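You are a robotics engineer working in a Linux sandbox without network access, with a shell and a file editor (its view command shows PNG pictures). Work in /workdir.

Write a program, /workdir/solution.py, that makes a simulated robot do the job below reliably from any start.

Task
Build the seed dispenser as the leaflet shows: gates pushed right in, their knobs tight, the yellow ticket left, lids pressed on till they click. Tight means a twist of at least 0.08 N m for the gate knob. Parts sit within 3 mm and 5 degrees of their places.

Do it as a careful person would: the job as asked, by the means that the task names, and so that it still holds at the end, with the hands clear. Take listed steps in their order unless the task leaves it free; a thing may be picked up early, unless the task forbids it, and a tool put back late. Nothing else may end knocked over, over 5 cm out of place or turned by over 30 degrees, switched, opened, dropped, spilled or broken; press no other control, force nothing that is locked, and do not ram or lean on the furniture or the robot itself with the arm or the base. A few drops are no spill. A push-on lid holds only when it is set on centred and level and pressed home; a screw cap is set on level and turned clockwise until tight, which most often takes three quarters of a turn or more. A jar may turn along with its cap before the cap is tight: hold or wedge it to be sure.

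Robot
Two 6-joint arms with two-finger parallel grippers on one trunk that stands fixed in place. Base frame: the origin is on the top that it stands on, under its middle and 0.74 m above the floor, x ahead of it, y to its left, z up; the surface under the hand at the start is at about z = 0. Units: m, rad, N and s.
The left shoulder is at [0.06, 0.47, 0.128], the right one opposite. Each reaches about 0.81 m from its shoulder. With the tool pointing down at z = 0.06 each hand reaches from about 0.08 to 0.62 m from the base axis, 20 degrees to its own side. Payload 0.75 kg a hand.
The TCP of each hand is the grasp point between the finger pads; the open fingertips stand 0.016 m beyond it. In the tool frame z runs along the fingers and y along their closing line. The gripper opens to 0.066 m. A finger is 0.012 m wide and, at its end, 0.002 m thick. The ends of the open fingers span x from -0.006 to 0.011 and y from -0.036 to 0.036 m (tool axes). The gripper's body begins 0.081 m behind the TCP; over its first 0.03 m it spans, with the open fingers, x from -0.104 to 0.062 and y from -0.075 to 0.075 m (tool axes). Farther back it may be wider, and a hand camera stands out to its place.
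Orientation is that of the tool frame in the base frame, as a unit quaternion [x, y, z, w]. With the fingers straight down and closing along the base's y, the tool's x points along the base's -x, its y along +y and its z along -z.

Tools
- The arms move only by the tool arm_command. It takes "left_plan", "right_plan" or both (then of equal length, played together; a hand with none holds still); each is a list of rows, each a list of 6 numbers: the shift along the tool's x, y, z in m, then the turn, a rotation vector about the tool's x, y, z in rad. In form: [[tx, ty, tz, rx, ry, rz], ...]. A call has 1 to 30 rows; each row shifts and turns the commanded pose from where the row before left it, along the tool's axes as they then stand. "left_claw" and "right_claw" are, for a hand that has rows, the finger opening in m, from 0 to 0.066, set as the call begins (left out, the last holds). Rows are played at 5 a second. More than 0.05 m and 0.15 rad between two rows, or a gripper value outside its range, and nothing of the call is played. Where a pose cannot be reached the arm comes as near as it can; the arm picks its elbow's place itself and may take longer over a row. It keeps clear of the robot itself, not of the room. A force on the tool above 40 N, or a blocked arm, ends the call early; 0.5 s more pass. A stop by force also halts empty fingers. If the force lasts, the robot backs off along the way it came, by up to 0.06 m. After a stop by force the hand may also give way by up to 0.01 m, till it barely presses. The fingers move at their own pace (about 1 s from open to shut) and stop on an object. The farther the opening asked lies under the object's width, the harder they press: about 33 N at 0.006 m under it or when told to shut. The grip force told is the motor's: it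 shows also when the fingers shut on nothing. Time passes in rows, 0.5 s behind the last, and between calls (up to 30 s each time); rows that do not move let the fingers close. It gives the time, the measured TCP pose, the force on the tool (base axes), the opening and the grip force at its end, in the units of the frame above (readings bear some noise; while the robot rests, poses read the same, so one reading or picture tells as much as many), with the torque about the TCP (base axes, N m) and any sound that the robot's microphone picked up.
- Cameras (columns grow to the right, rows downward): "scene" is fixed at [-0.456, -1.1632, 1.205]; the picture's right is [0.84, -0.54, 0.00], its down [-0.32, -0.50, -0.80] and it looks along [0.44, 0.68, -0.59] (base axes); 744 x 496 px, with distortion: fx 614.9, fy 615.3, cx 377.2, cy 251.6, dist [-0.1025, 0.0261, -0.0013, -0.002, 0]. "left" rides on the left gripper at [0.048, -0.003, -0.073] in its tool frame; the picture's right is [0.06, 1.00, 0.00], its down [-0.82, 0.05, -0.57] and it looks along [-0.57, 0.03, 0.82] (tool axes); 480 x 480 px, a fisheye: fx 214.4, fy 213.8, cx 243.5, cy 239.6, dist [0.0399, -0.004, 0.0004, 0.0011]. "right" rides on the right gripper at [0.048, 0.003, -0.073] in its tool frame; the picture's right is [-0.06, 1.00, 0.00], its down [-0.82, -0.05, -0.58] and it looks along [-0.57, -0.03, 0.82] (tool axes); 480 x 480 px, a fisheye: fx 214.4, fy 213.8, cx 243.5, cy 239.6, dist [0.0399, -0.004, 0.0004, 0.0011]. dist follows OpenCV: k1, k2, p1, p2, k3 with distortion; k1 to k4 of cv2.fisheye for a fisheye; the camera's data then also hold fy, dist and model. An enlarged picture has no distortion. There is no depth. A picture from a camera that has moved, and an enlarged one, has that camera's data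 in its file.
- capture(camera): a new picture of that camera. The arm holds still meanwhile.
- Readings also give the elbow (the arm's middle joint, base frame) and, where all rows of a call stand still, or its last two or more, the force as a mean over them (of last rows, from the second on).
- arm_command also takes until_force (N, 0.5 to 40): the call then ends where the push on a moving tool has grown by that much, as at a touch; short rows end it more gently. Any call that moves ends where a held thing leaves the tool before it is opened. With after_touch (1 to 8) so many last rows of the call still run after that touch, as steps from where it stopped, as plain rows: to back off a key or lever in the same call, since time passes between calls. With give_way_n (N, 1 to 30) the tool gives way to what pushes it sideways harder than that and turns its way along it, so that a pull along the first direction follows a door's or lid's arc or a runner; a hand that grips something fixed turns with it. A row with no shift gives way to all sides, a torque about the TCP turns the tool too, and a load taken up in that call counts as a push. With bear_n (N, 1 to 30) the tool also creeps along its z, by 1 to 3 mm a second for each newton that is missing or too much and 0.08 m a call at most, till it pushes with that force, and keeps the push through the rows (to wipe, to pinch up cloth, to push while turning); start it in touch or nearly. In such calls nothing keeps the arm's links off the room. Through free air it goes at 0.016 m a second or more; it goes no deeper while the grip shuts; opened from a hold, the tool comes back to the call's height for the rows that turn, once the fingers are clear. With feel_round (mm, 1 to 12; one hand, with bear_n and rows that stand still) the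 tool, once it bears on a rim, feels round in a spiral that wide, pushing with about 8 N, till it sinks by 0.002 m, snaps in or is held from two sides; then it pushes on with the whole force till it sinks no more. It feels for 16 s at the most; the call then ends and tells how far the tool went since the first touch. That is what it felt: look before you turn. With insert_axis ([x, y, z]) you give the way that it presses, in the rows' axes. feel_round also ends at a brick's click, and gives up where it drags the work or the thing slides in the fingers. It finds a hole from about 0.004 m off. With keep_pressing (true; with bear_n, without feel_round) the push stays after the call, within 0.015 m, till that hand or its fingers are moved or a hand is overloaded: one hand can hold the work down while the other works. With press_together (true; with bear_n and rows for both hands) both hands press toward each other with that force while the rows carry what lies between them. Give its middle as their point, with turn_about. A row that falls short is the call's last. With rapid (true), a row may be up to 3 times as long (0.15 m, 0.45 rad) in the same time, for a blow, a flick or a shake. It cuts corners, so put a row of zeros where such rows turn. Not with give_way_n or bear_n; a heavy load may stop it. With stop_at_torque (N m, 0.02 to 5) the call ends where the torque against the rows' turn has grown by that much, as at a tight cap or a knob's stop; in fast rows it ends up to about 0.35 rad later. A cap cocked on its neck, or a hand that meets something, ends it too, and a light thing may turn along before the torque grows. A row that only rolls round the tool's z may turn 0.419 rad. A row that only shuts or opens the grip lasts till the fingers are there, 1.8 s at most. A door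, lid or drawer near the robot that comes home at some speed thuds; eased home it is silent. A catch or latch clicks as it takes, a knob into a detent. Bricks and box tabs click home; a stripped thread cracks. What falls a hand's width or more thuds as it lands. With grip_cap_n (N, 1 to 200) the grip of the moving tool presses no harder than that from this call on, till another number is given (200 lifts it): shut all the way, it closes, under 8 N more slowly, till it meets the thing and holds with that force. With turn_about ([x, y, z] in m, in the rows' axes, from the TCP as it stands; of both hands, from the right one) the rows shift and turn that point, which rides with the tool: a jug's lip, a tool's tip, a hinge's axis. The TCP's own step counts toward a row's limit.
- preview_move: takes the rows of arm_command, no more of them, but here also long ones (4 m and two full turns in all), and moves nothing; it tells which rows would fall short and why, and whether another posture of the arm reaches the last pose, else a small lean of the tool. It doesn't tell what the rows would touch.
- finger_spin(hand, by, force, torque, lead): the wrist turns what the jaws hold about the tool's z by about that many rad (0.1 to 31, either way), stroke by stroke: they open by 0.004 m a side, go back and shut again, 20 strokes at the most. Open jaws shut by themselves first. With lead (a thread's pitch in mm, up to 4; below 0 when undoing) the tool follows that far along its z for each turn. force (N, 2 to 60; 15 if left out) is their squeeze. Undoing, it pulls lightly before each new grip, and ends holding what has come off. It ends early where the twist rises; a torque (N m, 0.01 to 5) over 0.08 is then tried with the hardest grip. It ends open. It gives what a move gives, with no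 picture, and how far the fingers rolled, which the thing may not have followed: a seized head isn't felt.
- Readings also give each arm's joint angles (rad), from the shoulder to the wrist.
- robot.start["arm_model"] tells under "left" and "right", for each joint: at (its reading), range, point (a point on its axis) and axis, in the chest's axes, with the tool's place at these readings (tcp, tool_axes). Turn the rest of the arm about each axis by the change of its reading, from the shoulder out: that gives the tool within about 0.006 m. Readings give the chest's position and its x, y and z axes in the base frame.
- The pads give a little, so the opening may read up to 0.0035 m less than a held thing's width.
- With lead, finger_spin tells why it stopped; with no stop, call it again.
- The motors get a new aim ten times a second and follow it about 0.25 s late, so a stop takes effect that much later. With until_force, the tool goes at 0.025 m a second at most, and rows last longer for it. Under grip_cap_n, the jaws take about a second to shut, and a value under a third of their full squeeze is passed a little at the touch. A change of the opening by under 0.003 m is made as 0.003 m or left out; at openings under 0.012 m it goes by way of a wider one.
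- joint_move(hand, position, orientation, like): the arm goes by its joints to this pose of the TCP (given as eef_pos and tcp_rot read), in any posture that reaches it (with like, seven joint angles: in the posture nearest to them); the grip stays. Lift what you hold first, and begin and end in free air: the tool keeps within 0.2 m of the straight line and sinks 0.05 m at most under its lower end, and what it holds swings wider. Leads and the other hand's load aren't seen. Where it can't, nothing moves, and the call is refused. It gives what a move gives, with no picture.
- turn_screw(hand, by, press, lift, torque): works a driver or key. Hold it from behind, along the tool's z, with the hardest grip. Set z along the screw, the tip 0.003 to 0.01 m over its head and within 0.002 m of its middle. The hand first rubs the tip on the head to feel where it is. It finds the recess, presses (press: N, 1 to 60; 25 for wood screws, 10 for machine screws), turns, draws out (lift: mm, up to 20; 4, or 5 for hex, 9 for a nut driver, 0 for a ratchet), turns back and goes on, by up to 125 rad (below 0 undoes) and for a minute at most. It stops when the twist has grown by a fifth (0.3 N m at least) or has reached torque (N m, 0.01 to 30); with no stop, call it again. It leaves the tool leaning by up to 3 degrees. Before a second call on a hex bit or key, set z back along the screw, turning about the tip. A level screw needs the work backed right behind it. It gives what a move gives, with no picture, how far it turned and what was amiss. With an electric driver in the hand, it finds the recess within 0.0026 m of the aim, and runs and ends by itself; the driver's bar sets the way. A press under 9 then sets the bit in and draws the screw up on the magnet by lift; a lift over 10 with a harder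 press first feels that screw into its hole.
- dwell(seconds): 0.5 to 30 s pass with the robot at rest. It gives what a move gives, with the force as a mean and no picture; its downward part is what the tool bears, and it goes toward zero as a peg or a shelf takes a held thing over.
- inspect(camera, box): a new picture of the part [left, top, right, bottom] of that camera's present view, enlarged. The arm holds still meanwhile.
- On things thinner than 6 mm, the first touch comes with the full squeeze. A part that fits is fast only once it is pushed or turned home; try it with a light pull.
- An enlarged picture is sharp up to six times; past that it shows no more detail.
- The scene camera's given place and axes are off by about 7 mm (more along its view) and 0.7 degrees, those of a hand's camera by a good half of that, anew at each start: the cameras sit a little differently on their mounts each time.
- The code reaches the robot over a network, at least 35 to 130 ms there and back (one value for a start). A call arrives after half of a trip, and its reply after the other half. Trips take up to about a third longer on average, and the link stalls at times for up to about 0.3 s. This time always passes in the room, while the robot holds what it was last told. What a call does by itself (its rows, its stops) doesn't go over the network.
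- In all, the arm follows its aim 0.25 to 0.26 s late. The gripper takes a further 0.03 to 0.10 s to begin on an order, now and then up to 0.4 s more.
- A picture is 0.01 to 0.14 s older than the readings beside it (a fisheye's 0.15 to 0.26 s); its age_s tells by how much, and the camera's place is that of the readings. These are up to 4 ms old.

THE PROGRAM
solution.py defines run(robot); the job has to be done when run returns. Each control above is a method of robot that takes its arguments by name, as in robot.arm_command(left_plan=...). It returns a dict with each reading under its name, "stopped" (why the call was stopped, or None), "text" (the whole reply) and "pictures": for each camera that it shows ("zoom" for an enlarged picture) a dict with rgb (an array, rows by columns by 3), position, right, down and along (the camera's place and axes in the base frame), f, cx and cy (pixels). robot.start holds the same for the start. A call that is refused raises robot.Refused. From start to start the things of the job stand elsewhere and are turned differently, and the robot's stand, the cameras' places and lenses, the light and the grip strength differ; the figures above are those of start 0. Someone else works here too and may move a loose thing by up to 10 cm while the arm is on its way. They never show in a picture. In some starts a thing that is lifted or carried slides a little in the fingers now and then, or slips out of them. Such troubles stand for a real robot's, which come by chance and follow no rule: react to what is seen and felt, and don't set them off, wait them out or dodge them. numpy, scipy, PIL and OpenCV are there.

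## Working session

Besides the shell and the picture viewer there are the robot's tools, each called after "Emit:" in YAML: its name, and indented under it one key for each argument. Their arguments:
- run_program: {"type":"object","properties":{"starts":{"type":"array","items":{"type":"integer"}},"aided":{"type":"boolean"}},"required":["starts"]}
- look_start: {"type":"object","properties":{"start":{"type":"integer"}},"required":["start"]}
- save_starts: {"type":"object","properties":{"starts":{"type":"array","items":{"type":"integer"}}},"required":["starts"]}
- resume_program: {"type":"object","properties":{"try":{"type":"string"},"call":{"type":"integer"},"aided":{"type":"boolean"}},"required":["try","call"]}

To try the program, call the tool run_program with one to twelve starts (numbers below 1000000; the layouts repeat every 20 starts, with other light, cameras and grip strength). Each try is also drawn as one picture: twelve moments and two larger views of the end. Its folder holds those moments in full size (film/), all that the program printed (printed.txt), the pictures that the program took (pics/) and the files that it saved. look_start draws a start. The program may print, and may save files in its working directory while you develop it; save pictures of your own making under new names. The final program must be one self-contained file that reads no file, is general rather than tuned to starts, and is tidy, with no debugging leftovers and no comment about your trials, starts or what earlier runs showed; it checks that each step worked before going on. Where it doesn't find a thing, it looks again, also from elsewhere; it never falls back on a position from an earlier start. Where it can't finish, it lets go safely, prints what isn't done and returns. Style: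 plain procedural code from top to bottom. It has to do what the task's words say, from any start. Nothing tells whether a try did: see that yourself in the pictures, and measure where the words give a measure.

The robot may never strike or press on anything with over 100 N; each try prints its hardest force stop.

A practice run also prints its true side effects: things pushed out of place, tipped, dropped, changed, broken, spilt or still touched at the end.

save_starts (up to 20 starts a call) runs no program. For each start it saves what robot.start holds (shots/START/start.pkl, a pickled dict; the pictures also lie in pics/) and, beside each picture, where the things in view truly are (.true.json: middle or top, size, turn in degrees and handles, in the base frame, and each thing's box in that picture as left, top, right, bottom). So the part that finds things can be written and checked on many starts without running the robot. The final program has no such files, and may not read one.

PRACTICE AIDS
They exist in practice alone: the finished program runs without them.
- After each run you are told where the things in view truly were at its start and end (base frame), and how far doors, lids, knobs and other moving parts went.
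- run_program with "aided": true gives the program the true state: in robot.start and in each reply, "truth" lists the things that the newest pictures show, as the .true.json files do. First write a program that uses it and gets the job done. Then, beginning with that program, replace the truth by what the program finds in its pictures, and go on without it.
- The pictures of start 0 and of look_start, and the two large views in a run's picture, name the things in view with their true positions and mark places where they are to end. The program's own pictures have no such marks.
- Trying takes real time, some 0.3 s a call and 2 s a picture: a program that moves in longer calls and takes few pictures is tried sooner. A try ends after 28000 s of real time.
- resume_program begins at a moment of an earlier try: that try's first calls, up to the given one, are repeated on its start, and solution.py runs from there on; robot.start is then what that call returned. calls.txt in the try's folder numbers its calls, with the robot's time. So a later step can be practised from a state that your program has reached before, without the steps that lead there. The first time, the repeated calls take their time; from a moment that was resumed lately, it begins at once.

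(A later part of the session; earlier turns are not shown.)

```bash
cd /workdir; cat src/f_move.py src/g_look.py
```

```text
# ---------------------------------------------------------------- moving

# How far a joint's command goes before the joint turns back; the shoulder's grows with its load (per N m).
FRICTION = np.array([0.08, 0, 0.15, 0.15, 0.15, 0.15]) * DEG
SHOULDER_FRICTION = 0.13 * DEG
PARKED = {"left": pointing(0.27, 0.42, 0.26), "right": pointing(0.25, -0.36, 0.26)}


def note(reply):
    state.reply = reply
    state.clicked = state.clicked or any(sound in reply["text"] for sound in ("click", "snap"))
    for hand in HANDS:
        state.q[hand] = read_joints(reply, hand)
    refresh()
    return reply


def joints_to(hand, T):
    """The joint readings at which the tool is truly at T, or None if it is out of reach."""
    wanted = T
    for attempt in range(3):
        q = joints_for(hand, wanted)
        if q is None:
            return None
        wanted = wanted @ inv(true_tool(hand, q)) @ T
    return joints_for(hand, wanted)


def reach_for(hand, T):
    q = joints_to(hand, T)
    if q is None:
        raise Trouble("the %s arm can't reach where it has to" % hand)
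    return q


def span(hand, a, b):
    """How far the tool's far ends move between two sets of joint angles."""
    d = untwist(inv(tool_at(hand, a)) @ tool_at(hand, b))
    return max(np.linalg.norm(d[:3]), 0.25 * np.linalg.norm(d[3:]), 0.25 * np.abs(b - a).max())


def subdivide(hand, path, step):
    points = [path[0]]
    for end in path[1:]:
        start = points[-1]
        middle = (start + end) / 2
        count = int(np.ceil((span(hand, start, middle) + span(hand, middle, end)) / step - 1e-6))
        points += [start + (end - start) * (k + 1) / count for k in range(count)]
    return points


def lose_aim(hand):
    """After a stop, or a move that the robot made by itself, its command is known only roughly."""
    state.aim[hand] = state.q[hand]
    state.unsure.add(hand)


def regain_aim(hand):
    if hand in state.unsure:
        state.unsure.remove(hand)
        T, state.aim[hand] = tool_at(hand, state.q[hand]), state.q[hand]
        note(state.robot.joint_move(hand=hand, position=T[:3, 3].tolist(),
                                    orientation=Rotation.from_matrix(T[:3, :3]).as_quat().tolist()))


def send(hand, path, step=0.025, rest=0, claw=None):
    """Commands the arm along joint angles, at most step a row, and then rests for some rows."""
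    poses = [tool_at(hand, q) for q in subdivide(hand, [state.aim[hand]] + list(path), step)]
    rows = [untwist(inv(a) @ b).tolist() for a, b in zip(poses, poses[1:])] + [[0.0] * 6] * max(rest, 2 - len(poses))
    for first in range(0, len(rows), 30):
        order = {hand + "_plan": rows[first:first + 30]}
        if claw is not None:
            order[hand + "_claw"] = float(np.clip(claw, 0, 0.066))
        if note(state.robot.arm_command(**order))["stopped"]:
            lose_aim(hand)
            raise Trouble("the %s arm was stopped: %s" % (hand, state.reply["stopped"]))
    state.aim[hand] = path[-1]


def set_claw(hand, opening):
    send(hand, [state.aim[hand]], rest=2, claw=opening)
    for attempt in range(4):
        before = opening_of(hand)
        send(hand, [state.aim[hand]])
        if abs(opening_of(hand) - before) < 0.0004:
            break


def slack(hand, change):
    """What a change of the joints needs on top to get over their friction."""
    way = np.sign(change) * (np.abs(change) > np.array([0.02, 0.1, 0.02, 0.02, 0.02, 0.02]) * DEG)
    extra = np.where(way != state.way[hand], way * FRICTION, 0)
    state.way[hand] = np.where(way != 0, way, state.way[hand])
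    lead = (state.aim[hand] - state.q[hand])[1]
    if way[1] > 0:
        extra[1] = max(0, 0.05 * DEG - lead)
    if way[1] < 0:
        extra[1] = min(0, -SHOULDER_FRICTION * weight_on_joints(hand, state.q[hand])[1] - lead)
    return extra


def nudge(hand, T, point=(0, 0, 0)):
    """Moves the command by as much as a point of the tool is off its place at the true pose T."""
    here = where(hand)
    skewed = untwist(inv(here) @ T)[3:]
    U = here @ twist(np.r_[0, 0, 0, 0.7 * skewed * max(0, 1 - 0.25 * DEG / (np.linalg.norm(skewed) + 1e-9))])
    U[:3, 3] += carry(T, point) - carry(U, point)
    change = reach_for(hand, U) - reach_for(hand, here)
    send(hand, [state.aim[hand] + change + slack(hand, change)], 0.01)


def steer(hand, T, point=(0, 0, 0), within=1.0, tries=5):
    """Brings a point of the tool to within so many mm of its place at the pose T."""
    for attempt in range(tries):
        if np.abs(carry(T, point) - carry(where(hand), point)).max() < within * MM:
            break
        nudge(hand, T, point)


def glide(hand, T, step=0.012, rest=0):
    """A straight move to the true pose T."""
    start = where(hand)
    change = untwist(inv(start) @ T)
    count = max(1, int(np.ceil(max(np.linalg.norm(change[:3]), 0.25 * np.linalg.norm(change[3:])) / step)))
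    path = [reach_for(hand, start @ twist(change * k / count)) for k in range(count + 1)]
    offset = state.aim[hand] - path[0] + slack(hand, path[-1] - path[0])
    send(hand, [q + offset for q in path[1:]], 0.03, rest)


def raised(T, height):
    return pose(0, 0, height) @ T


def backed(T, distance):
    return T @ pose(0, 0, -distance)


# ---------------------------------------------------------------- keeping clear

def obstacles_for(hand, but=(), other_arm=True, extra=()):
    """All that a hand must not meet, with the bounds that make a quick first test."""
    bodies = thing_bodies(list(but) + held_in(hand)) + state.furniture + state.unknown + list(extra)
    if other_arm:
        bodies += arm_bodies(other_hand(hand))
    return {"bodies": [(model, inv(T)) for model, T in bodies],
            "low": np.array([carry(T, corners_of(model)).min(0) for model, T in bodies]),
            "high": np.array([carry(T, corners_of(model)).max(0) for model, T in bodies])}


def some_points(model):
    return model["points"][::max(1, len(model["points"]) // 200)]


def gap_to(model, points, enough):
    points = points[((points > model["low"] - enough) & (points < model["high"] + enough)).all(1)]
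    return (model["planes"][:, :, :3] @ points.T + model["planes"][:, :, 3:]).max(1).min() if len(points) else enough


def clearance(bodies, obstacles, enough=0.02, floor=True):
    """The least gap between some bodies and the obstacles or the table, told up to enough."""
    least = enough
    for model, T in bodies:
        points = carry(T, some_points(model))
        least = min(least, points[:, 2].min() if floor else least)
        near = (obstacles["low"] < points.max(0) + enough).all(1) & (obstacles["high"] > points.min(0) - enough).all(1)
        for k in np.flatnonzero(near):
            other, back = obstacles["bodies"][k]
            least = min(least, gap_to(other, carry(back, points), enough),
                        gap_to(model, carry(inv(back @ T), some_points(other)), enough))
    return least


def arm_clearance(hand, q, obstacles, opening=None, enough=0.02):
    T = true_tool(hand, q)
    bodies = hand_bodies(T, opening_of(hand) if opening is None else opening) + link_bodies(hand, q)
    return clearance(bodies + [(MODELS[kind_of(name)], T @ state.value[name]) for name in held_in(hand)], obstacles, enough)


def lifted(q, angle):
    """The same posture with the upper arm drawn back, which raises the hand and brings it in."""
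    return (q + np.array([0, -1, 0.25, 0, 0.5, 0]) * angle).clip(LOWEST, HIGHEST)


def wander(start, goal, free):
    """A way between two postures, found by growing a random tree from each, or None."""
    dice, trees = np.random.default_rng(0), ([[start]], [[goal]])
    for count in range(500):
        grown, other = trees[count % 2], trees[1 - count % 2]
        target = lifted(dice.normal((start + goal) / 2, 0.5), 0.3).clip(LOWEST + [0, 0, 0.2, 0, 2.2, 0], HIGHEST)
        way = min(grown, key=lambda w: np.linalg.norm(w[-1] - target))
        q = way[-1] + (target - way[-1]) * min(1, dice.uniform(0.1, 0.5) / np.linalg.norm(target - way[-1]))
        if free(way[-1], q):
            grown.append(way + [q])
            back = min(other, key=lambda w: np.linalg.norm(w[-1] - q))
            if free(q, back[-1]):
                whole = grown[-1] + back[::-1]
                return (whole[::-1] if count % 2 else whole)[1:]
    return None


def find_path(hand, goal):
    """Joint angles by which the arm gets to the goal in free air, or None."""
    start, obstacles = state.q[hand], obstacles_for(hand)
    ends = [(true_tool(hand, q)[:3, 3], arm_clearance(hand, q, obstacles)) for q in (start, goal)]

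    def free(a, b):
        for q in subdivide(hand, [a, b], 0.015)[1:]:
            at = true_tool(hand, q)[:3, 3]
            needed = min([0.018] + [0.6 * gap + 0.1 * np.linalg.norm(at - end) - 0.001 for end, gap in ends])
            if arm_clearance(hand, q, obstacles) < needed:
                return False
        return True

    def ways_out(q):
        ways = []
        for back, up in ((0, 0), (0.06, 0), (0.13, 0), (0, 0.07), (0, 0.14)):
            first = joints_for(hand, raised(backed(tool_at(hand, q), back), up)) if back or up else q
            if first is not None and free(q, first):
                for angle in (0, 0.1, 0.2, 0.35, 0.5, 0.7, 0.9):
                    if not free(first, lifted(first, angle)):
                        break
                    ways.append((3 * (back + up) + angle, [first, lifted(first, angle)]))
        return ways

    if free(start, goal):
        return [goal]
    pairs = [(a + b, out, home) for (a, out), (b, home) in product(ways_out(start), ways_out(goal))]
    for _, out, home in sorted(pairs, key=lambda pair: pair[0])[:150]:
        if free(out[-1], home[-1]):
            return out + home[::-1] + [goal]
    return wander(start, goal, free)


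def travel(hand, T, claw=None, rest=2):
    """Takes the tool through free air to the true pose T."""
    regain_aim(hand)
    goal = reach_for(hand, T)
    path = find_path(hand, goal)
    if path is None and not state.parked[other_hand(hand)]:
        park(other_hand(hand))
        path = find_path(hand, goal)
    if path is None:
        raise Trouble("the %s arm has no free way" % hand)
    state.parked[hand] = False
    path = subdivide(hand, [state.aim[hand]] + path, 0.028)[1:]
    last = path[-2] if len(path) > 1 else state.aim[hand]
    send(hand, path[:-1] + [last + (goal - last) * share for share in (0.6, 0.9, 1)], 0.034, rest, claw)
    state.way[hand] = np.sign(goal - last)
    state.droop[hand] = (goal - state.q[hand]) * [0, 0, 0, 1, 1, 1]


def park(hand):
    if not state.parked[hand]:
        state.parked[hand] = True
        travel(hand, PARKED[hand], rest=0)
        state.parked[hand] = True


# ---------------------------------------------------------------- looking

GOOD_MATCH = 0.35


def convinces(found):
    """Whether enough of a model's edges were found; of a large model a smaller share will do."""
    return found["count"] >= 20 and found["match"] > min(GOOD_MATCH, 0.22 + 3 / np.sqrt(found["count"]))


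def fisheye_pixels(hand, rays):
    lens = state.lens[hand]
    K = np.array([[lens["f"], 0, lens["cx"]], [0, lens["fy"], lens["cy"]], [0, 0, 1]])
    return cv2.fisheye.distortPoints(np.array([rays], float), K, np.array(lens["dist"], float))[0]


def photograph(hand, points, margin=0.06):
    """An enlarged picture that shows these points."""
    let_drift()
    X = carry(inv(where(hand + " camera")), points)
    rays = (X[:, :2] / X[:, 2:].clip(0.02)).clip(-1.9, 1.9)
    middle = (rays.min(0) + rays.max(0)) / 2
    half = np.maximum((rays.max(0) - rays.min(0)) / 2 + margin, 0.12)
    a, b, c, d = fisheye_pixels(hand, middle + half * [(-1, -1), (1, -1), (-1, 1), (1, 1)])
    window = np.clip([max(a[0], c[0]), max(a[1], b[1]), min(b[0], d[0]), min(c[1], d[1])], [0, 0, 20, 20], [460, 460, 480, 480])
    window[2:] = np.maximum(window[2:], window[:2] + 20)
    view = prepare(state.robot.inspect(camera=hand, box=[int(round(v)) for v in window])["pictures"]["zoom"])
    view["hand"] = hand
    return view


def outline_of(names):
    return np.vstack([carry(where(name), corners_of(MODELS[kind_of(name)])) for name in names])


def in_the_way(eye, model, T, bodies):
    """Those of the bodies that may hide some of a model from the eye."""
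    target = carry(T, middle_of(model)) - eye
    distance = np.linalg.norm(target)
    kept = []
    for other, U in bodies:
        centre = carry(U, middle_of(other)) - eye
        along = np.clip(centre @ target / distance ** 2, 0, 1)
        if np.linalg.norm(centre - along * target) < radius_of(other) + along * radius_of(model):
            kept.append((other, U))
    return kept


def blockers_for(view, model, T, but):
    hand = view["hand"]
    bodies = thing_bodies(but) + arm_bodies(hand)[:2] + arm_bodies(other_hand(hand))
    return in_the_way(where(hand + " camera")[:3, 3], model, T, bodies)


def body_of(names):
    """One model of several things, in the frame of the first."""
    if len(names) == 1:
        return MODELS[kind_of(names[0])]
    back = inv(where(names[0]))
    return merge([(MODELS[kind_of(name)], back @ where(name)) for name in names])


def placed(view):
    return dict(view, eye=where(view["hand"] + " camera"))


def fit_in(view, model, T, cov, blockers, start=None):
    """A fit to one picture, with what the picture alone tells. With a start, it looks no farther than that."""
    if start is None:
        found = fit([placed(view)], model, T, cov, blockers)
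    else:
        found = polish([placed(view)], model, start, T, np.linalg.cholesky(cov), blockers)
    information = np.linalg.inv(found["cov"]) - np.linalg.inv(cov)
    return dict(found, information=information, slope=np.linalg.solve(cov, untwist(inv(T) @ found["pose"])))


def accept(view, name, found, floor, centre):
    """Updates the beliefs by a fit, which is trusted to no better than the covariance floor about a point of the model."""
    change = untwist(inv(where(name)) @ found["pose"])
    about = adjoint(pose(*centre))
    soften = np.linalg.inv(np.eye(6) + found["information"] @ (about @ floor @ about.T + np.diag(0.05 * change) ** 2))
    absorb(relative(name, view["hand"] + " camera")[0], soften @ found["information"],
           soften @ (found["information"] @ change + found["slope"]))


def overlaps(model, T, but):
    """Whether a model at T would stand where a known thing stands."""
    standing = [name for name in state.things if name not in but and state.parent[name] is None]
    points = carry(T, (middle_of(model) + some_points(model) * 3) / 4)
    for other, U in state.furniture + [(MODELS[kind_of(name)], where(name)) for name in standing]:
        local = carry(inv(U), points)
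        if ((local > other["low"] - [0, 0, 0.1]) & (local < other["high"] + [0, 0, 0.1])).all(1).mean() > 0.1:
            return True
    return False


def without_known(view, but):
    """The same picture, in which the edges of the known things no longer count."""
    mask, eye = np.ones(view["tone"].shape[:2], np.float32), where(view["hand"] + " camera")
    for name in state.things:
        if name not in but:
            model, T = MODELS[kind_of(name)], where(name)
            for u, v in gather([placed(view)], model, T, blockers_for(view, model, T, list(but) + [name]))[0]["uv"]:
                cv2.circle(mask, (round(u), round(v)), 3, 0.2, -1)
    return dict(view, unexplained=mask)


def guesses(view, model, around, reach, turns, cov, but):
    """Fits of a model that lies level somewhere around a pose, the best first."""
    eye = where(view["hand"] + " camera")
    fits = []
    likely = sweep(dict(view, eye=eye), model, around, reach, turns, step=min(0.004, max(0.002, radius_of(model) / 14)))
    for T in islice((T for T in likely if not overlaps(model, T, but)), 6):
        blockers = blockers_for(view, model, T, but)
        fits.append(fit_in(view, model, T, cov, blockers))
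        fits[-1]["share"] = fits[-1]["count"] / max(1, (~hidden(model["points"], carry(inv(T), eye[:3, 3]), model["opaque"])).sum())
    return sorted(fits, key=lambda f: -f["match"] * min(1, f["share"] / 0.6))


def sense(view, names, floor=spread(0.2, 0.2)):
    """Fits things, taken as one body, near where they are believed to be. Tells whether they are there."""
    model, T = body_of(names), where(names[0])
    cov = 1.5 * relative(names[0], view["hand"] + " camera")[1] + spread(0.3, 0.2)
    doubt = np.sqrt(cov[0, 0] + cov[1, 1])
    if doubt > 0.012 and state.parent[names[0]] is None:
        narrowed = np.linalg.inv(np.linalg.inv(cov) + np.linalg.inv(spread((4, 4, 1000), (90, 90, 3))))
        found = (guesses(view, model, T, min(0.08, 2.5 * doubt), 8, narrowed, names) + [{"count": 0}])[0]
    else:
        found = fit_in(view, model, T, cov, blockers_for(view, model, T, names))
    if convinces(found):
        accept(view, names[0], found, floor, middle_of(model))
    return convinces(found)


def sense_together(views, name, leeway):
    """Fits a part to the pictures of both hands at once, which leaves less room for a false fit. If it suits
    them clearly better somewhere within the covariance leeway, it has shifted. Tells whether it was seen."""
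    def doubt(view):
        return 1.5 * relative(name, view["hand"] + " camera")[1] + spread(0.3, 0.2)

    model, cov, seen = MODELS[kind_of(name)], min(map(doubt, views), key=np.trace), False
    blockers = [body for view in views for body in blockers_for(view, model, where(name), [name])]
    both, shifted = [fit([placed(view) for view in views], model, where(name), c, blockers) for c in (cov, cov + leeway)]
    if shifted["match"] > max(GOOD_MATCH, 1.1 * both["match"] + 0.02):
        believe(name, state.parent[name], inv(where(state.parent[name])) @ shifted["pose"], cov + leeway / 9)
        both = shifted
    for view in views if both["match"] > 0.8 * GOOD_MATCH else ():
        found = fit_in(view, model, where(name), doubt(view), blockers, both["pose"])
        if convinces(found):
            accept(view, name, found, spread(0.2, 0.25), middle_of(model))
            seen = True
    return seen


def calibrate_fingers(hand):
    """Finds where the camera truly sits on the hand, by the fingers that it sees."""
    for opening in (0.066, 0.03):
        set_claw(hand, opening)
        model, name = finger_creases(opening_of(hand)), hand + " fingers"
        view = photograph(hand, carry(where(name), model["points"]))
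        for attempt in range(2):
            cov = relative(name, hand + " camera")[1] + spread(0.3, 0.2)
            found = fit_in(view, model, where(name), cov, ())
            if found["match"] > GOOD_MATCH:
                accept(view, name, found, spread(0.15, 0.15), (0, 0, 0))
    set_claw(hand, 0.066)


def viewpoints(hand, target, distance, tilt):
    """Reachable tool poses from which the hand's camera looks at a point past the fingers, the handiest first."""
    obstacles, found = obstacles_for(hand), []
    ahead = np.degrees(np.arctan2(*(target - SHOULDER[hand])[1::-1]))
    for lean in (0, 15, 30, 45, 60, 75):
        for aside in (0, -25, 25, -50, 50, -75, 75):
            T = pointing(*target, ahead + aside, lean) @ pose(-0.045, 0, 0.073 - distance)
            q = joints_to(hand, T)
            if q is not None and q[2] > 0.6 and arm_clearance(hand, q, obstacles, enough=0.03) > 0.025:
                found.append((abs(lean - tilt) + 0.3 * abs(aside), T))
    return [T for _, T in sorted(found, key=lambda f: f[0])]
```

```bash
cd /workdir; cat src/h_find.py src/i_plan.py src/j_take.py
```

```text
# ---------------------------------------------------------------- finding the parts

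# Where the search for each kind begins, counted from the foot (x, y, yaw), and how far it is likely turned from that.
SEARCH = {"pan": (-0.02, 0.2, 95, 45), "bracket": (-0.22, 0.16, 0, 45), "grid": (0.18, 0.15, 0, 45),
          "block": (0.06, 0.32, 0, 45), "gate": (-0.18, 0, 0, 45), "spout": (-0.05, -0.22, 0, 40),
          "hopper": (0.06, -0.22, 0, 35), "rack": (0.02, -0.36, 0, 40), "lid": (-0.2, -0.15, 0, 45),
          "knob": (-0.2, -0.25, 0, 15)}
ON_TABLE = spread((30, 30, 0.2), (0.1, 0.1, 15))


def level(T, z=0.0):
    return pose(T[0, 3], T[1, 3], z, yaw_of(T))


def with_contents(name):
    return [other for other in state.things if other == name] + \
           [other for other in state.things if other != name and carried_by(other, name)]


def anchor(view, but=(), most=3):
    """Corrects the arm's errors by the known things that fill most of a picture."""
    back, shown = inv(where(view["hand"] + " camera")), []
    for name in state.things:
        if state.parent[name] is None and name not in but:
            model = MODELS[kind_of(name)]
            X = carry(back @ where(name), model["points"])
            uv = project(view, X)
            inside = (X[:, 2] > 0.02) & (uv > 0).all(1) & (uv < 480).all(1)
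            if inside.mean() > 0.6:
                shown.append((inside.mean() * radius_of(model), name))
    for _, name in sorted(shown, reverse=True)[:most]:
        sense(view, with_contents(name), spread(0.4, 0.3))


def nearer_hand(point):
    return "left" if point[1] > 0.02 else "right"


def look_over(centre, reach, height, attempt=0, hand=None):
    """A picture of a square of the table."""
    hand = hand or nearer_hand(centre)
    target = np.array([centre[0], centre[1], 0.3 * height])
    poses = viewpoints(hand, target, min(0.36, 2.2 * reach + 0.7 * height), 10 + 25 * (attempt % 2))
    if not poses:
        park(other_hand(hand))
        poses = viewpoints(hand, target, 0.3, 30)
    if not poses:
        return None
    travel(hand, poses[min(2 * attempt, len(poses) - 1)], claw=None if held_in(hand) else 0.066)
    return photograph(hand, np.array(slab(centre[0], centre[1], 2 * reach, 2 * reach, 0, 0.3 * height)), 0.0)


def enter(name, T):
    """Adds a thing that stands on the table, and what it holds, to the known things."""
    believe(name, None, level(T), ON_TABLE)
    if name not in state.things:
        state.things.append(name)
        for inner, U in CONTENTS.get(name, ()):
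            believe(inner, name, U, spread((0.5, 0.5, 0.3), (1.2, 1.2, 0.5)))
            state.things.append(inner)


def search(names, around, turns, attempt=0):
    """Looks for things of one kind near a pose, and tells which of them it didn't find."""
    kind, names, reach = kind_of(names[0]), list(names), 0.12
    inner = [(MODELS[kind_of(n)], U) for n, U in CONTENTS.get(kind, ()) if n not in state.things or state.parent[n] == kind]
    model = merge([(MODELS[kind], np.eye(4))] + inner)
    view = look_over(around[:3, 3], reach + 0.5 * radius_of(MODELS[kind]), model["high"][2], attempt)
    if view is None:
        return names
    ignored = [other for name in names for other in with_contents(name)]
    anchor(view, ignored)
    believe("probe", None, around, spread(0.01, 0.01))
    doubt = np.sqrt(np.diag(relative("probe", view["hand"] + " camera")[1]))
    cov = spread((3, 3, 0.7 + doubt[2] / MM), (0.3 + doubt[3] / DEG, 0.3 + doubt[4] / DEG, 3))
    for found in guesses(view, model, around, reach, turns, cov, ignored):
        if not names or found["match"] < GOOD_MATCH or overlaps(model, found["pose"], ignored):
            continue
        close = photograph(view["hand"], carry(found["pose"], corners_of(model)))
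        again = fit_in(close, model, found["pose"], cov, blockers_for(close, model, found["pose"], ignored))
        if again["match"] > GOOD_MATCH + 0.05:
            name = names.pop(0)
            enter(name, again["pose"])
            accept(close, name, again, spread(0.4, 0.3), middle_of(model))
            ignored = [other for other in ignored if other not in with_contents(name)]
    return names


def find(names, around, turns):
    """Searches outward from a pose until these things of one kind are found."""
    shifts = [(0, 0)] + sorted(product(np.arange(-4, 5) * 0.13, np.arange(-7, 8) * 0.13), key=np.linalg.norm)
    for attempt, shift in enumerate(shifts):
        T = pose(*shift) @ around
        if 0.02 < T[0, 3] < 0.72 and abs(T[1, 3] - 0.08) < 0.55 or not any(shift):
            names = search(names, T, turns if attempt == 0 else min(90, 2 * turns), attempt if attempt < 2 else 0)
        if not names:
            return
    raise Trouble("can't find the " + kind_of(names[0]))


def find_leaflet():
    """The leaflet's stand behind the parts, which the arms have to keep clear of."""
    around = pose(*where("foot")[:2, 3]) @ pose(0.16, -0.2)
    for T in viewpoints("right", carry(around, (0.06, 0, 0.1)), 0.4, 50)[:12:3]:
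        travel("right", T)
        view = photograph("right", carry(around, corners_of(LEAFLET_STAND)))
        for found in guesses(view, LEAFLET_STAND, around, 0.1, 20, spread((4, 4, 3), (0.5, 1, 2)), ())[:1]:
            if convinces(found):
                return state.furniture.append((LEAFLET_STAND, found["pose"]))
    raise Trouble("can't find the leaflet")


def survey():
    """Calibrates both hands and finds every part."""
    state.parked = {hand: False for hand in HANDS}
    state.unknown = [(build_model([box(100, 750, -380, 380, 0, 125), box(270, 750, 380, 620, 0, 125),
                                   box(600, 900, -400, 200, 0, 260)], spacing=500), np.eye(4))]
    for hand in HANDS:
        park(hand)
        calibrate_fingers(hand)
    find(["foot"], pose(0.4, 0.12), 15)
    for kind, (x, y, yaw, turns) in SEARCH.items():
        if kind == "spout":
            park("left")
            view = look_over(where("foot")[:3, 3] - [0.05, 0, 0], 0.17, 0.03, hand="right")
            if view is not None:
                anchor(view)
            find_leaflet()
        names = [kind + " 1", kind + " 2"] if kind in ("gate", "spout", "hopper", "lid", "knob") else [kind]
        find(names, pose(*where("foot")[:2, 3]) @ pose(x, y, 0, yaw), turns)
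    state.unknown = []


# ---------------------------------------------------------------- the leaflet, and how to hold each part

# The steps in their order: the kind of part and its side (1 left, -1 right, 0 middle).
LEAFLET = [("panel", -1), ("panel", 1), ("pan", 0), ("grid", 0), ("bracket", 0)] + \
          [(kind, side) for kind in ("spout", "gate", "knob", "hopper", "pane", "ticket", "lid") for side in (-1, 1)]

# For each kind: what takes it, its place in that (mm), how deep it goes in (mm) and how hard it is pressed home (N).
SEATS = {"panel": ("foot", (0, 84, 12), 24, 9), "pan": ("foot", (0, 0, 12), 5, 2), "grid": ("pan", (0, 0, 4), 14, 2),
         "bracket": ("foot", (0, 0, 99), 25, 10), "spout": ("bracket", (0, 45, -6), 36, 7),
         "gate": ("spout", (-27, 0, 39.8), 60, 4.5), "knob": ("gate", (-36, 0, 17.8), 9.2, 3),
         "hopper": ("spout", (0, 0, 49), 15, 8), "pane": ("hopper", (-22, 0, 43.5), 63.5, 0),
         "ticket": ("hopper", (-42.6, 0, 92), 12, 2), "lid": ("hopper", (0, 0, 108.5), 6.5, 25)}

APPROACHES = {"pan": 135, "grid": 135, "lid": 35}

# The steps by which a tip enters a mouth: how far before it, and how much too high (mm).
# The gate comes in high and is then laid on the shelf in front of its slot.
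STRAIGHT_IN = [(6, 0), (4, 0), (2, 0), (0, 0), (-2, 0), (-4, 0)]
ENTRIES = {"gate": [(5, 3), (1, 3), (-3, 3), (-5, 1.5), (-6, 0), (-7, -0.7), (-10, -0.5), (-13, -0.3), (-16, 0)],
           "knob": [(6, 0), (4, 0), (2, 0), (0, 0), (-1.2, 0), (-3.5, 0)]}

# Where the pads may pinch each kind (x, y, z in mm), the hand's yaw there, the width held and the opening before.
GRIPS = {"panel": [(0, 0, 98, 0, 12, 30)],
         "pan": [(-48.9, 0, 12.5, -90, 2.2, 18), (48.9, 0, 12.5, -90, 2.2, 18)],
         "grid": [(0, 0, 8, 0, 46.4, 58), (-18, 0, 8, 0, 46.4, 58)],
         "bracket": [(0, 0, 23, 0, 52.6, 66)],
         "spout": [(0, 0, 57, 0, 49, 66), (0, 0, 57, -90, 49, 66)],
         "gate": [(-36, 0, 11, 0, 15.7, 30)],
         "knob": [(-4, 0, 11, 0, 25, 42)],
         "hopper": [(0, 0, 103, 0, 58, 66), (36.5, 0, 105, -90, 3, 20), (8, -27.5, 105, 0, 3, 20), (8, 27.5, 105, 0, 3, 20)],
         "pane": [(0, 2, 57, -90, 3, 13)],
         "ticket": [(0, 4, 38, -90, 3, 16)],
         "lid": [(0, 0, 17, 0, 6.9, 24)]}
# The flat parts are passed from hand to hand, and the giver holds them low on one side.
GIVING_GRIPS = {"pane": [(0, -19, 38, 90, 3, 16)], "ticket": [(0, -16, 22, 90, 3, 16)]}
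PINCH = pose(-0.004, 0, -0.011)
SAME_WHEN_TURNED = {"panel": 180, "pan": 180, "grid": 180, "pane": 180, "lid": 180, "knob": 30}


def seat_for(kind, side):
    holder, (x, y, z), depth, force = SEATS[kind]
    return SimpleNamespace(side=side, holder=state.mounted.get((holder, side)) or state.mounted[holder, 0],
                           pose=pose(x * MM, side * y * MM, z * MM), depth=depth * MM, force=force,
                           drop=0.0175 if kind == "pane" else 0.0, approach=APPROACHES.get(kind, depth + 20) * MM,
                           steps=np.array(ENTRIES.get(kind, STRAIGHT_IN)) * MM, out=np.array([-1, 0, 0] if kind == "gate" else [0, 0, 1]))


def short_of(seat, distance):
    """A part's pose when it still has that far to go into its seat."""
    return where(seat.holder) @ pose(*seat.out * distance) @ seat.pose


def grips_of(kind, places=GRIPS):
    """The ways to hold a kind of part, each with the tool's pose in the part's frame."""
    grips = []
    for rank, (x, y, z, yaw, width, opening) in enumerate(places[kind]):
        tilts = (60, 50) if places is GIVING_GRIPS else (0,) if kind == "knob" else (0, 10, 20, 30, 40, 50)
        for flip, tilt in product((0, 180) if len(tilts) > 2 else (0,), tilts):
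            height = z + 2.2 * np.sin(2 * tilt * DEG)
            grips.append(SimpleNamespace(tool=pointing(x * MM, y * MM, height * MM, yaw + flip, tilt) @ PINCH, width=width * MM,
                                         opening=opening * MM, cost=rank / 2 + ((tilt - tilts[0]) / 25) ** 2))
    return grips


def turns_of(kind):
    return [pose(yaw=yaw) for yaw in range(0, 360, SAME_WHEN_TURNED.get(kind, 360))]


def strain(hand, poses, opening, obstacles, margin=0.007):
    """How awkward it is for the empty hand to work at some tool poses; infinite where it can't."""
    joints = [joints_to(hand, T) for T in poses]
    if any(q is None for q in joints):
        return np.inf
    worst = 0.0
    for T, q in zip(poses, joints):
        bodies = hand_bodies(T, opening)
        fingers, rest = clearance(bodies[:2], obstacles), clearance(bodies[2:] + link_bodies(hand, q), obstacles)
        if fingers < 0.001 or rest < margin:
            return np.inf
        worst = max(worst, 12 * max(0, 1.0 - q[2]) ** 2 + 100 * (0.02 - rest) + 300 * max(0, 0.004 - fingers)
                    + 0.1 * q[5] ** 2 + 6 * max(0, 0.7 - q[4]) ** 2 + 6 * max(0, abs(q[5]) - 2.4) ** 2)
    return worst


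def strain_at(hand, T, grip, obstacles):
    """The strain of taking or leaving a part that stands at T."""
    return strain(hand, [T @ grip.tool, backed(T @ grip.tool, 0.025), backed(T @ grip.tool, 0.06),
                         raised(T @ grip.tool, 0.03)], grip.opening, obstacles)


def mounting_grips(hand, kind, seat):
    """The grips with which a hand can put a part into its seat, each with its cost."""
    obstacles, usable = obstacles_for(hand, other_arm=False), []
    for grip in grips_of(kind):
        poses = [short_of(seat, d) @ grip.tool for d in (seat.drop, seat.depth, seat.approach)]
        cost = grip.cost + strain(hand, poses + [backed(poses[0], 0.04)], grip.opening, obstacles, 0.002)
        if cost < np.inf:
            usable.append((cost, grip))
    return usable


def best_take(hand, kind, T, grips, obstacles):
    """The cheapest way to take a part that stands at T: its cost, the grip, and the turn that leaves the part the same."""
    best = (np.inf, None, None)
    for cost, grip in sorted(grips, key=lambda g: g[0]):
        for turned in turns_of(kind) if cost < best[0] else ():
            total = cost + strain_at(hand, T @ turned, grip, obstacles)
            if total < best[0]:
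                best = (total, grip, turned)
    return best


def free_places(name):
    """Poses on the table, between the arms, where a part could stand clear of all else; the handiest first."""
    model, obstacles = MODELS[kind_of(name)], obstacles_for("left", [name], other_arm=False)
    places = [pose(x, y, 0, yaw) for x in np.arange(0.14, 0.5, 0.025) for y in np.arange(-0.15, 0.4, 0.025) for yaw in (0, 30, -30, 60)]
    middle = np.array([0.27, 0.03]) if where(name)[1, 3] < 0.1 else np.array([0.33, 0.35])
    for T in sorted(places, key=lambda T: np.linalg.norm(T[:2, 3] - middle) + abs(yaw_of(T)) / 1500):
        if clearance([(model, T)], obstacles, floor=False) > 0.012:
            yield T


def best_move(name, mounting):
    """The cheapest way for either hand to set a part down where the left hand can take it for mounting."""
    kind, best = kind_of(name), (np.inf,)
    obstacles = obstacles_for("left", [name], other_arm=False)
    takes = [(grip.cost + strain_at(hand, where(name) @ turned, grip, obstacles), hand, grip, turned)
             for hand in HANDS for grip in grips_of(kind) for turned in turns_of(kind)]
    takes = sorted((take for take in takes if take[0] < np.inf), key=lambda take: take[0])[:8]
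    for count, T in enumerate(free_places(name)):
        if count > 25 and best[0] < 3 + count / 15 or count > 400:
            break
        later = best_take("left", kind, T, mounting, obstacles)[0] - min(cost for cost, _ in mounting)
        for cost, hand, grip, turned in takes:
            if cost + later < best[0]:
                best = min(best, (cost + later + strain_at(hand, T, grip, obstacles), hand, grip, turned, T), key=lambda b: b[0])
    return best


def best_meeting(name, mounting):
    """Where the right hand should hold out a flat part, and the grip with which the left hand takes it there."""
    best, giving = (np.inf,), state.grip["right"]
    room = obstacles_for("right", other_arm=False)
    for x, y, z, roll in product((0.27, 0.22), (0.0, -0.06), (0.18, 0.24), (0, -15, 15)):
        T = pose(x, y, z, roll=roll)
        tool = T @ inv(state.value[name])
        cost = strain("right", [tool, backed(tool, 0.05)], giving.opening, room)
        if cost < best[0]:
            obstacles = obstacles_for("left", [name], other_arm=False, extra=hand_bodies(tool, giving.opening))
            for more, grip in mounting:
                total = cost + more + strain("left", [backed(T @ grip.tool, d) for d in (0, 0.06)], grip.opening, obstacles)
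                best = min(best, (total, tool, grip), key=lambda b: b[0])
    return best


# ---------------------------------------------------------------- taking and leaving parts

JUST_TAKEN = spread((1.5, 0.3, 1.5), (1, 2, 1))
SLIDING = spread((1, 0.1, 1), (0.3, 1.2, 0.3))
SLIPPING = spread((4, 0.2, 4), (1, 6, 1))
NUDGED = spread((0.7, 0.7, 0.01), (0.01, 0.01, 0.4))


def about_pinch(name, cov):
    """A covariance about the pinch point, in the tool's axes, told in the axes of the held part."""
    A = adjoint(inv(PINCH @ state.value[name]))
    return A @ cov @ A.T


def standing_on(name):
    """The thing on the table that carries a part, or the part itself."""
    return name if state.parent[name] in (None,) + HANDS else standing_on(state.parent[name])


def look_at_loose(hand, name):
    """Learns the exact place of a part that is to be taken."""
    base = standing_on(name)
    if state.parent[base] is None:
        loosen(base, NUDGED)
    view = photograph(hand, outline_of(with_contents(base)), 0.1)
    for thing in dict.fromkeys([base, name]):
        if not sense(view, with_contents(thing)):
            raise Trouble("the %s is not where it was" % kind_of(thing), thing)


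def leeway_of(name):
    """How far a part may have shifted unnoticed."""
    return about_pinch(name, SLIPPING) if state.parent[name] in HANDS else spread(2.5, 2)


def is_held(hand, name):
    return -0.005 < opening_of(hand) - state.grip[hand].width < 0.003 and \
        sense_together([photograph(hand, outline_of([name]), 0.1)], name, leeway_of(name))


def check_held(hand, name):
    if not is_held(hand, name):
        raise Trouble("the %s is not in the hand" % kind_of(name))


def close_on(hand, name, grip, turned):
    """Shuts the fingers on a part, which they draw to their middle and turn their way."""
    set_claw(hand, 0.0)
    if not -0.005 < opening_of(hand) - grip.width < 0.003:
        raise Trouble("the fingers missed the " + kind_of(name))
    off = untwist(PINCH @ inv(where(hand)) @ where(name) @ turned @ grip.tool @ inv(PINCH)) * [1, 0, 1, 0, 1, 0]
    state.value[name] = inv(PINCH) @ twist(off) @ PINCH @ inv(grip.tool)
    believe(name, hand, state.value[name], about_pinch(name, JUST_TAKEN))
    state.grip[hand] = grip


def grasp(hand, name, grip, turned):
    """Goes to a part, looking again on the way, and shuts the fingers on it."""
    def goal(distance):
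        return backed(where(name) @ turned @ grip.tool, distance)

    travel(hand, goal(0.06), claw=grip.opening)
    look_at_loose(hand, name)
    glide(hand, goal(0.03), rest=2)
    look_at_loose(hand, name)
    nudge(hand, goal(0.024))
    nudge(hand, goal(0.019))
    glide(hand, goal(0.003), 0.006)
    steer(hand, goal(0), within=1.2, tries=3)
    close_on(hand, name, grip, turned)


def take(hand, name, grip, turned):
    """Picks a loose part up and lifts it clear."""
    park(other_hand(hand))
    grasp(hand, name, grip, turned)
    glide(hand, raised(where(hand), 0.04), 0.008, rest=2)
    check_held(hand, name)


def relax(hand):
    """Takes the push off the arm, so that it doesn't spring when the fingers open."""
    send(hand, [state.q[hand] + state.droop[hand]], 0.006)


def withdraw(hand):
    set_claw(hand, state.grip[hand].opening)
    glide(hand, backed(where(hand), 0.045), 0.009, rest=2)


def put_down(hand, name, T):
    """Stands a held part on the table."""
    travel(hand, raised(T, 0.03) @ inv(state.value[name]))
    loosen(name, about_pinch(name, SLIDING))
    check_held(hand, name)
    glide(hand, raised(T, 0.004) @ inv(state.value[name]), 0.006)
    for height in (0.001, -0.0015):
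        nudge(hand, raised(T, height) @ inv(state.value[name]))
    relax(hand)
    believe(name, None, level(where(name)), spread((2, 2, 0.2), (0.1, 0.1, 2)))
    withdraw(hand)
    look_at_loose(hand, name)


def hand_over(name, mounting):
    """The right hand passes a flat part to the left hand."""
    meeting = best_meeting(name, mounting)
    if meeting[0] == np.inf:
        raise Trouble("the hands can't meet")
    travel("right", meeting[1])
    loosen(name, about_pinch(name, SLIDING))
    check_held("right", name)
    grasp("left", name, meeting[2], np.eye(4))
    withdraw("right")
    check_held("left", name)


def fetch(names, seat):
    """Gets one of some like parts into the left hand, held so that it can be mounted. Tells which it is."""
    kind = kind_of(names[0])
    mounting = mounting_grips("left", kind, seat)
    if not mounting:
        raise Trouble("the %s's seat is out of reach" % kind)
    for name in held_in("left"):
        if any(np.allclose(grip.tool, state.grip["left"].tool) for _, grip in mounting):
            return name
    if kind in GIVING_GRIPS:
        if not held_in("right"):
            giving = [(grip.cost, grip) for grip in grips_of(kind, GIVING_GRIPS)]
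            _, grip, turned = best_take("right", kind, where(names[0]), giving, obstacles_for("right", other_arm=False))
            if grip is None:
                raise Trouble("no hand can take the " + kind)
            take("right", names[0], grip, turned)
        hand_over(held_in("right")[0], mounting)
        return held_in("left")[0]
    for hand in HANDS:
        for name in held_in(hand):
            put_down(hand, name, state.bound_for)
    for moves in range(3):
        obstacles = obstacles_for("left", other_arm=False)
        (cost, grip, turned), name = min(((best_take("left", kind, where(n), mounting, obstacles), n) for n in names),
                                         key=lambda take: take[0][0])
        if cost < min(cost for cost, _ in mounting) + 2 + 2 * moves:
            take("left", name, grip, turned)
            return name
        move, other = min(((best_move(n, mounting), n) for n in names), key=lambda move: move[0][0])
        if move[0] < np.inf:
            state.bound_for = move[4]
            take(move[1], other, move[2], move[3])
            put_down(move[1], other, move[4])
    raise Trouble("no hand can take the " + kind)
```

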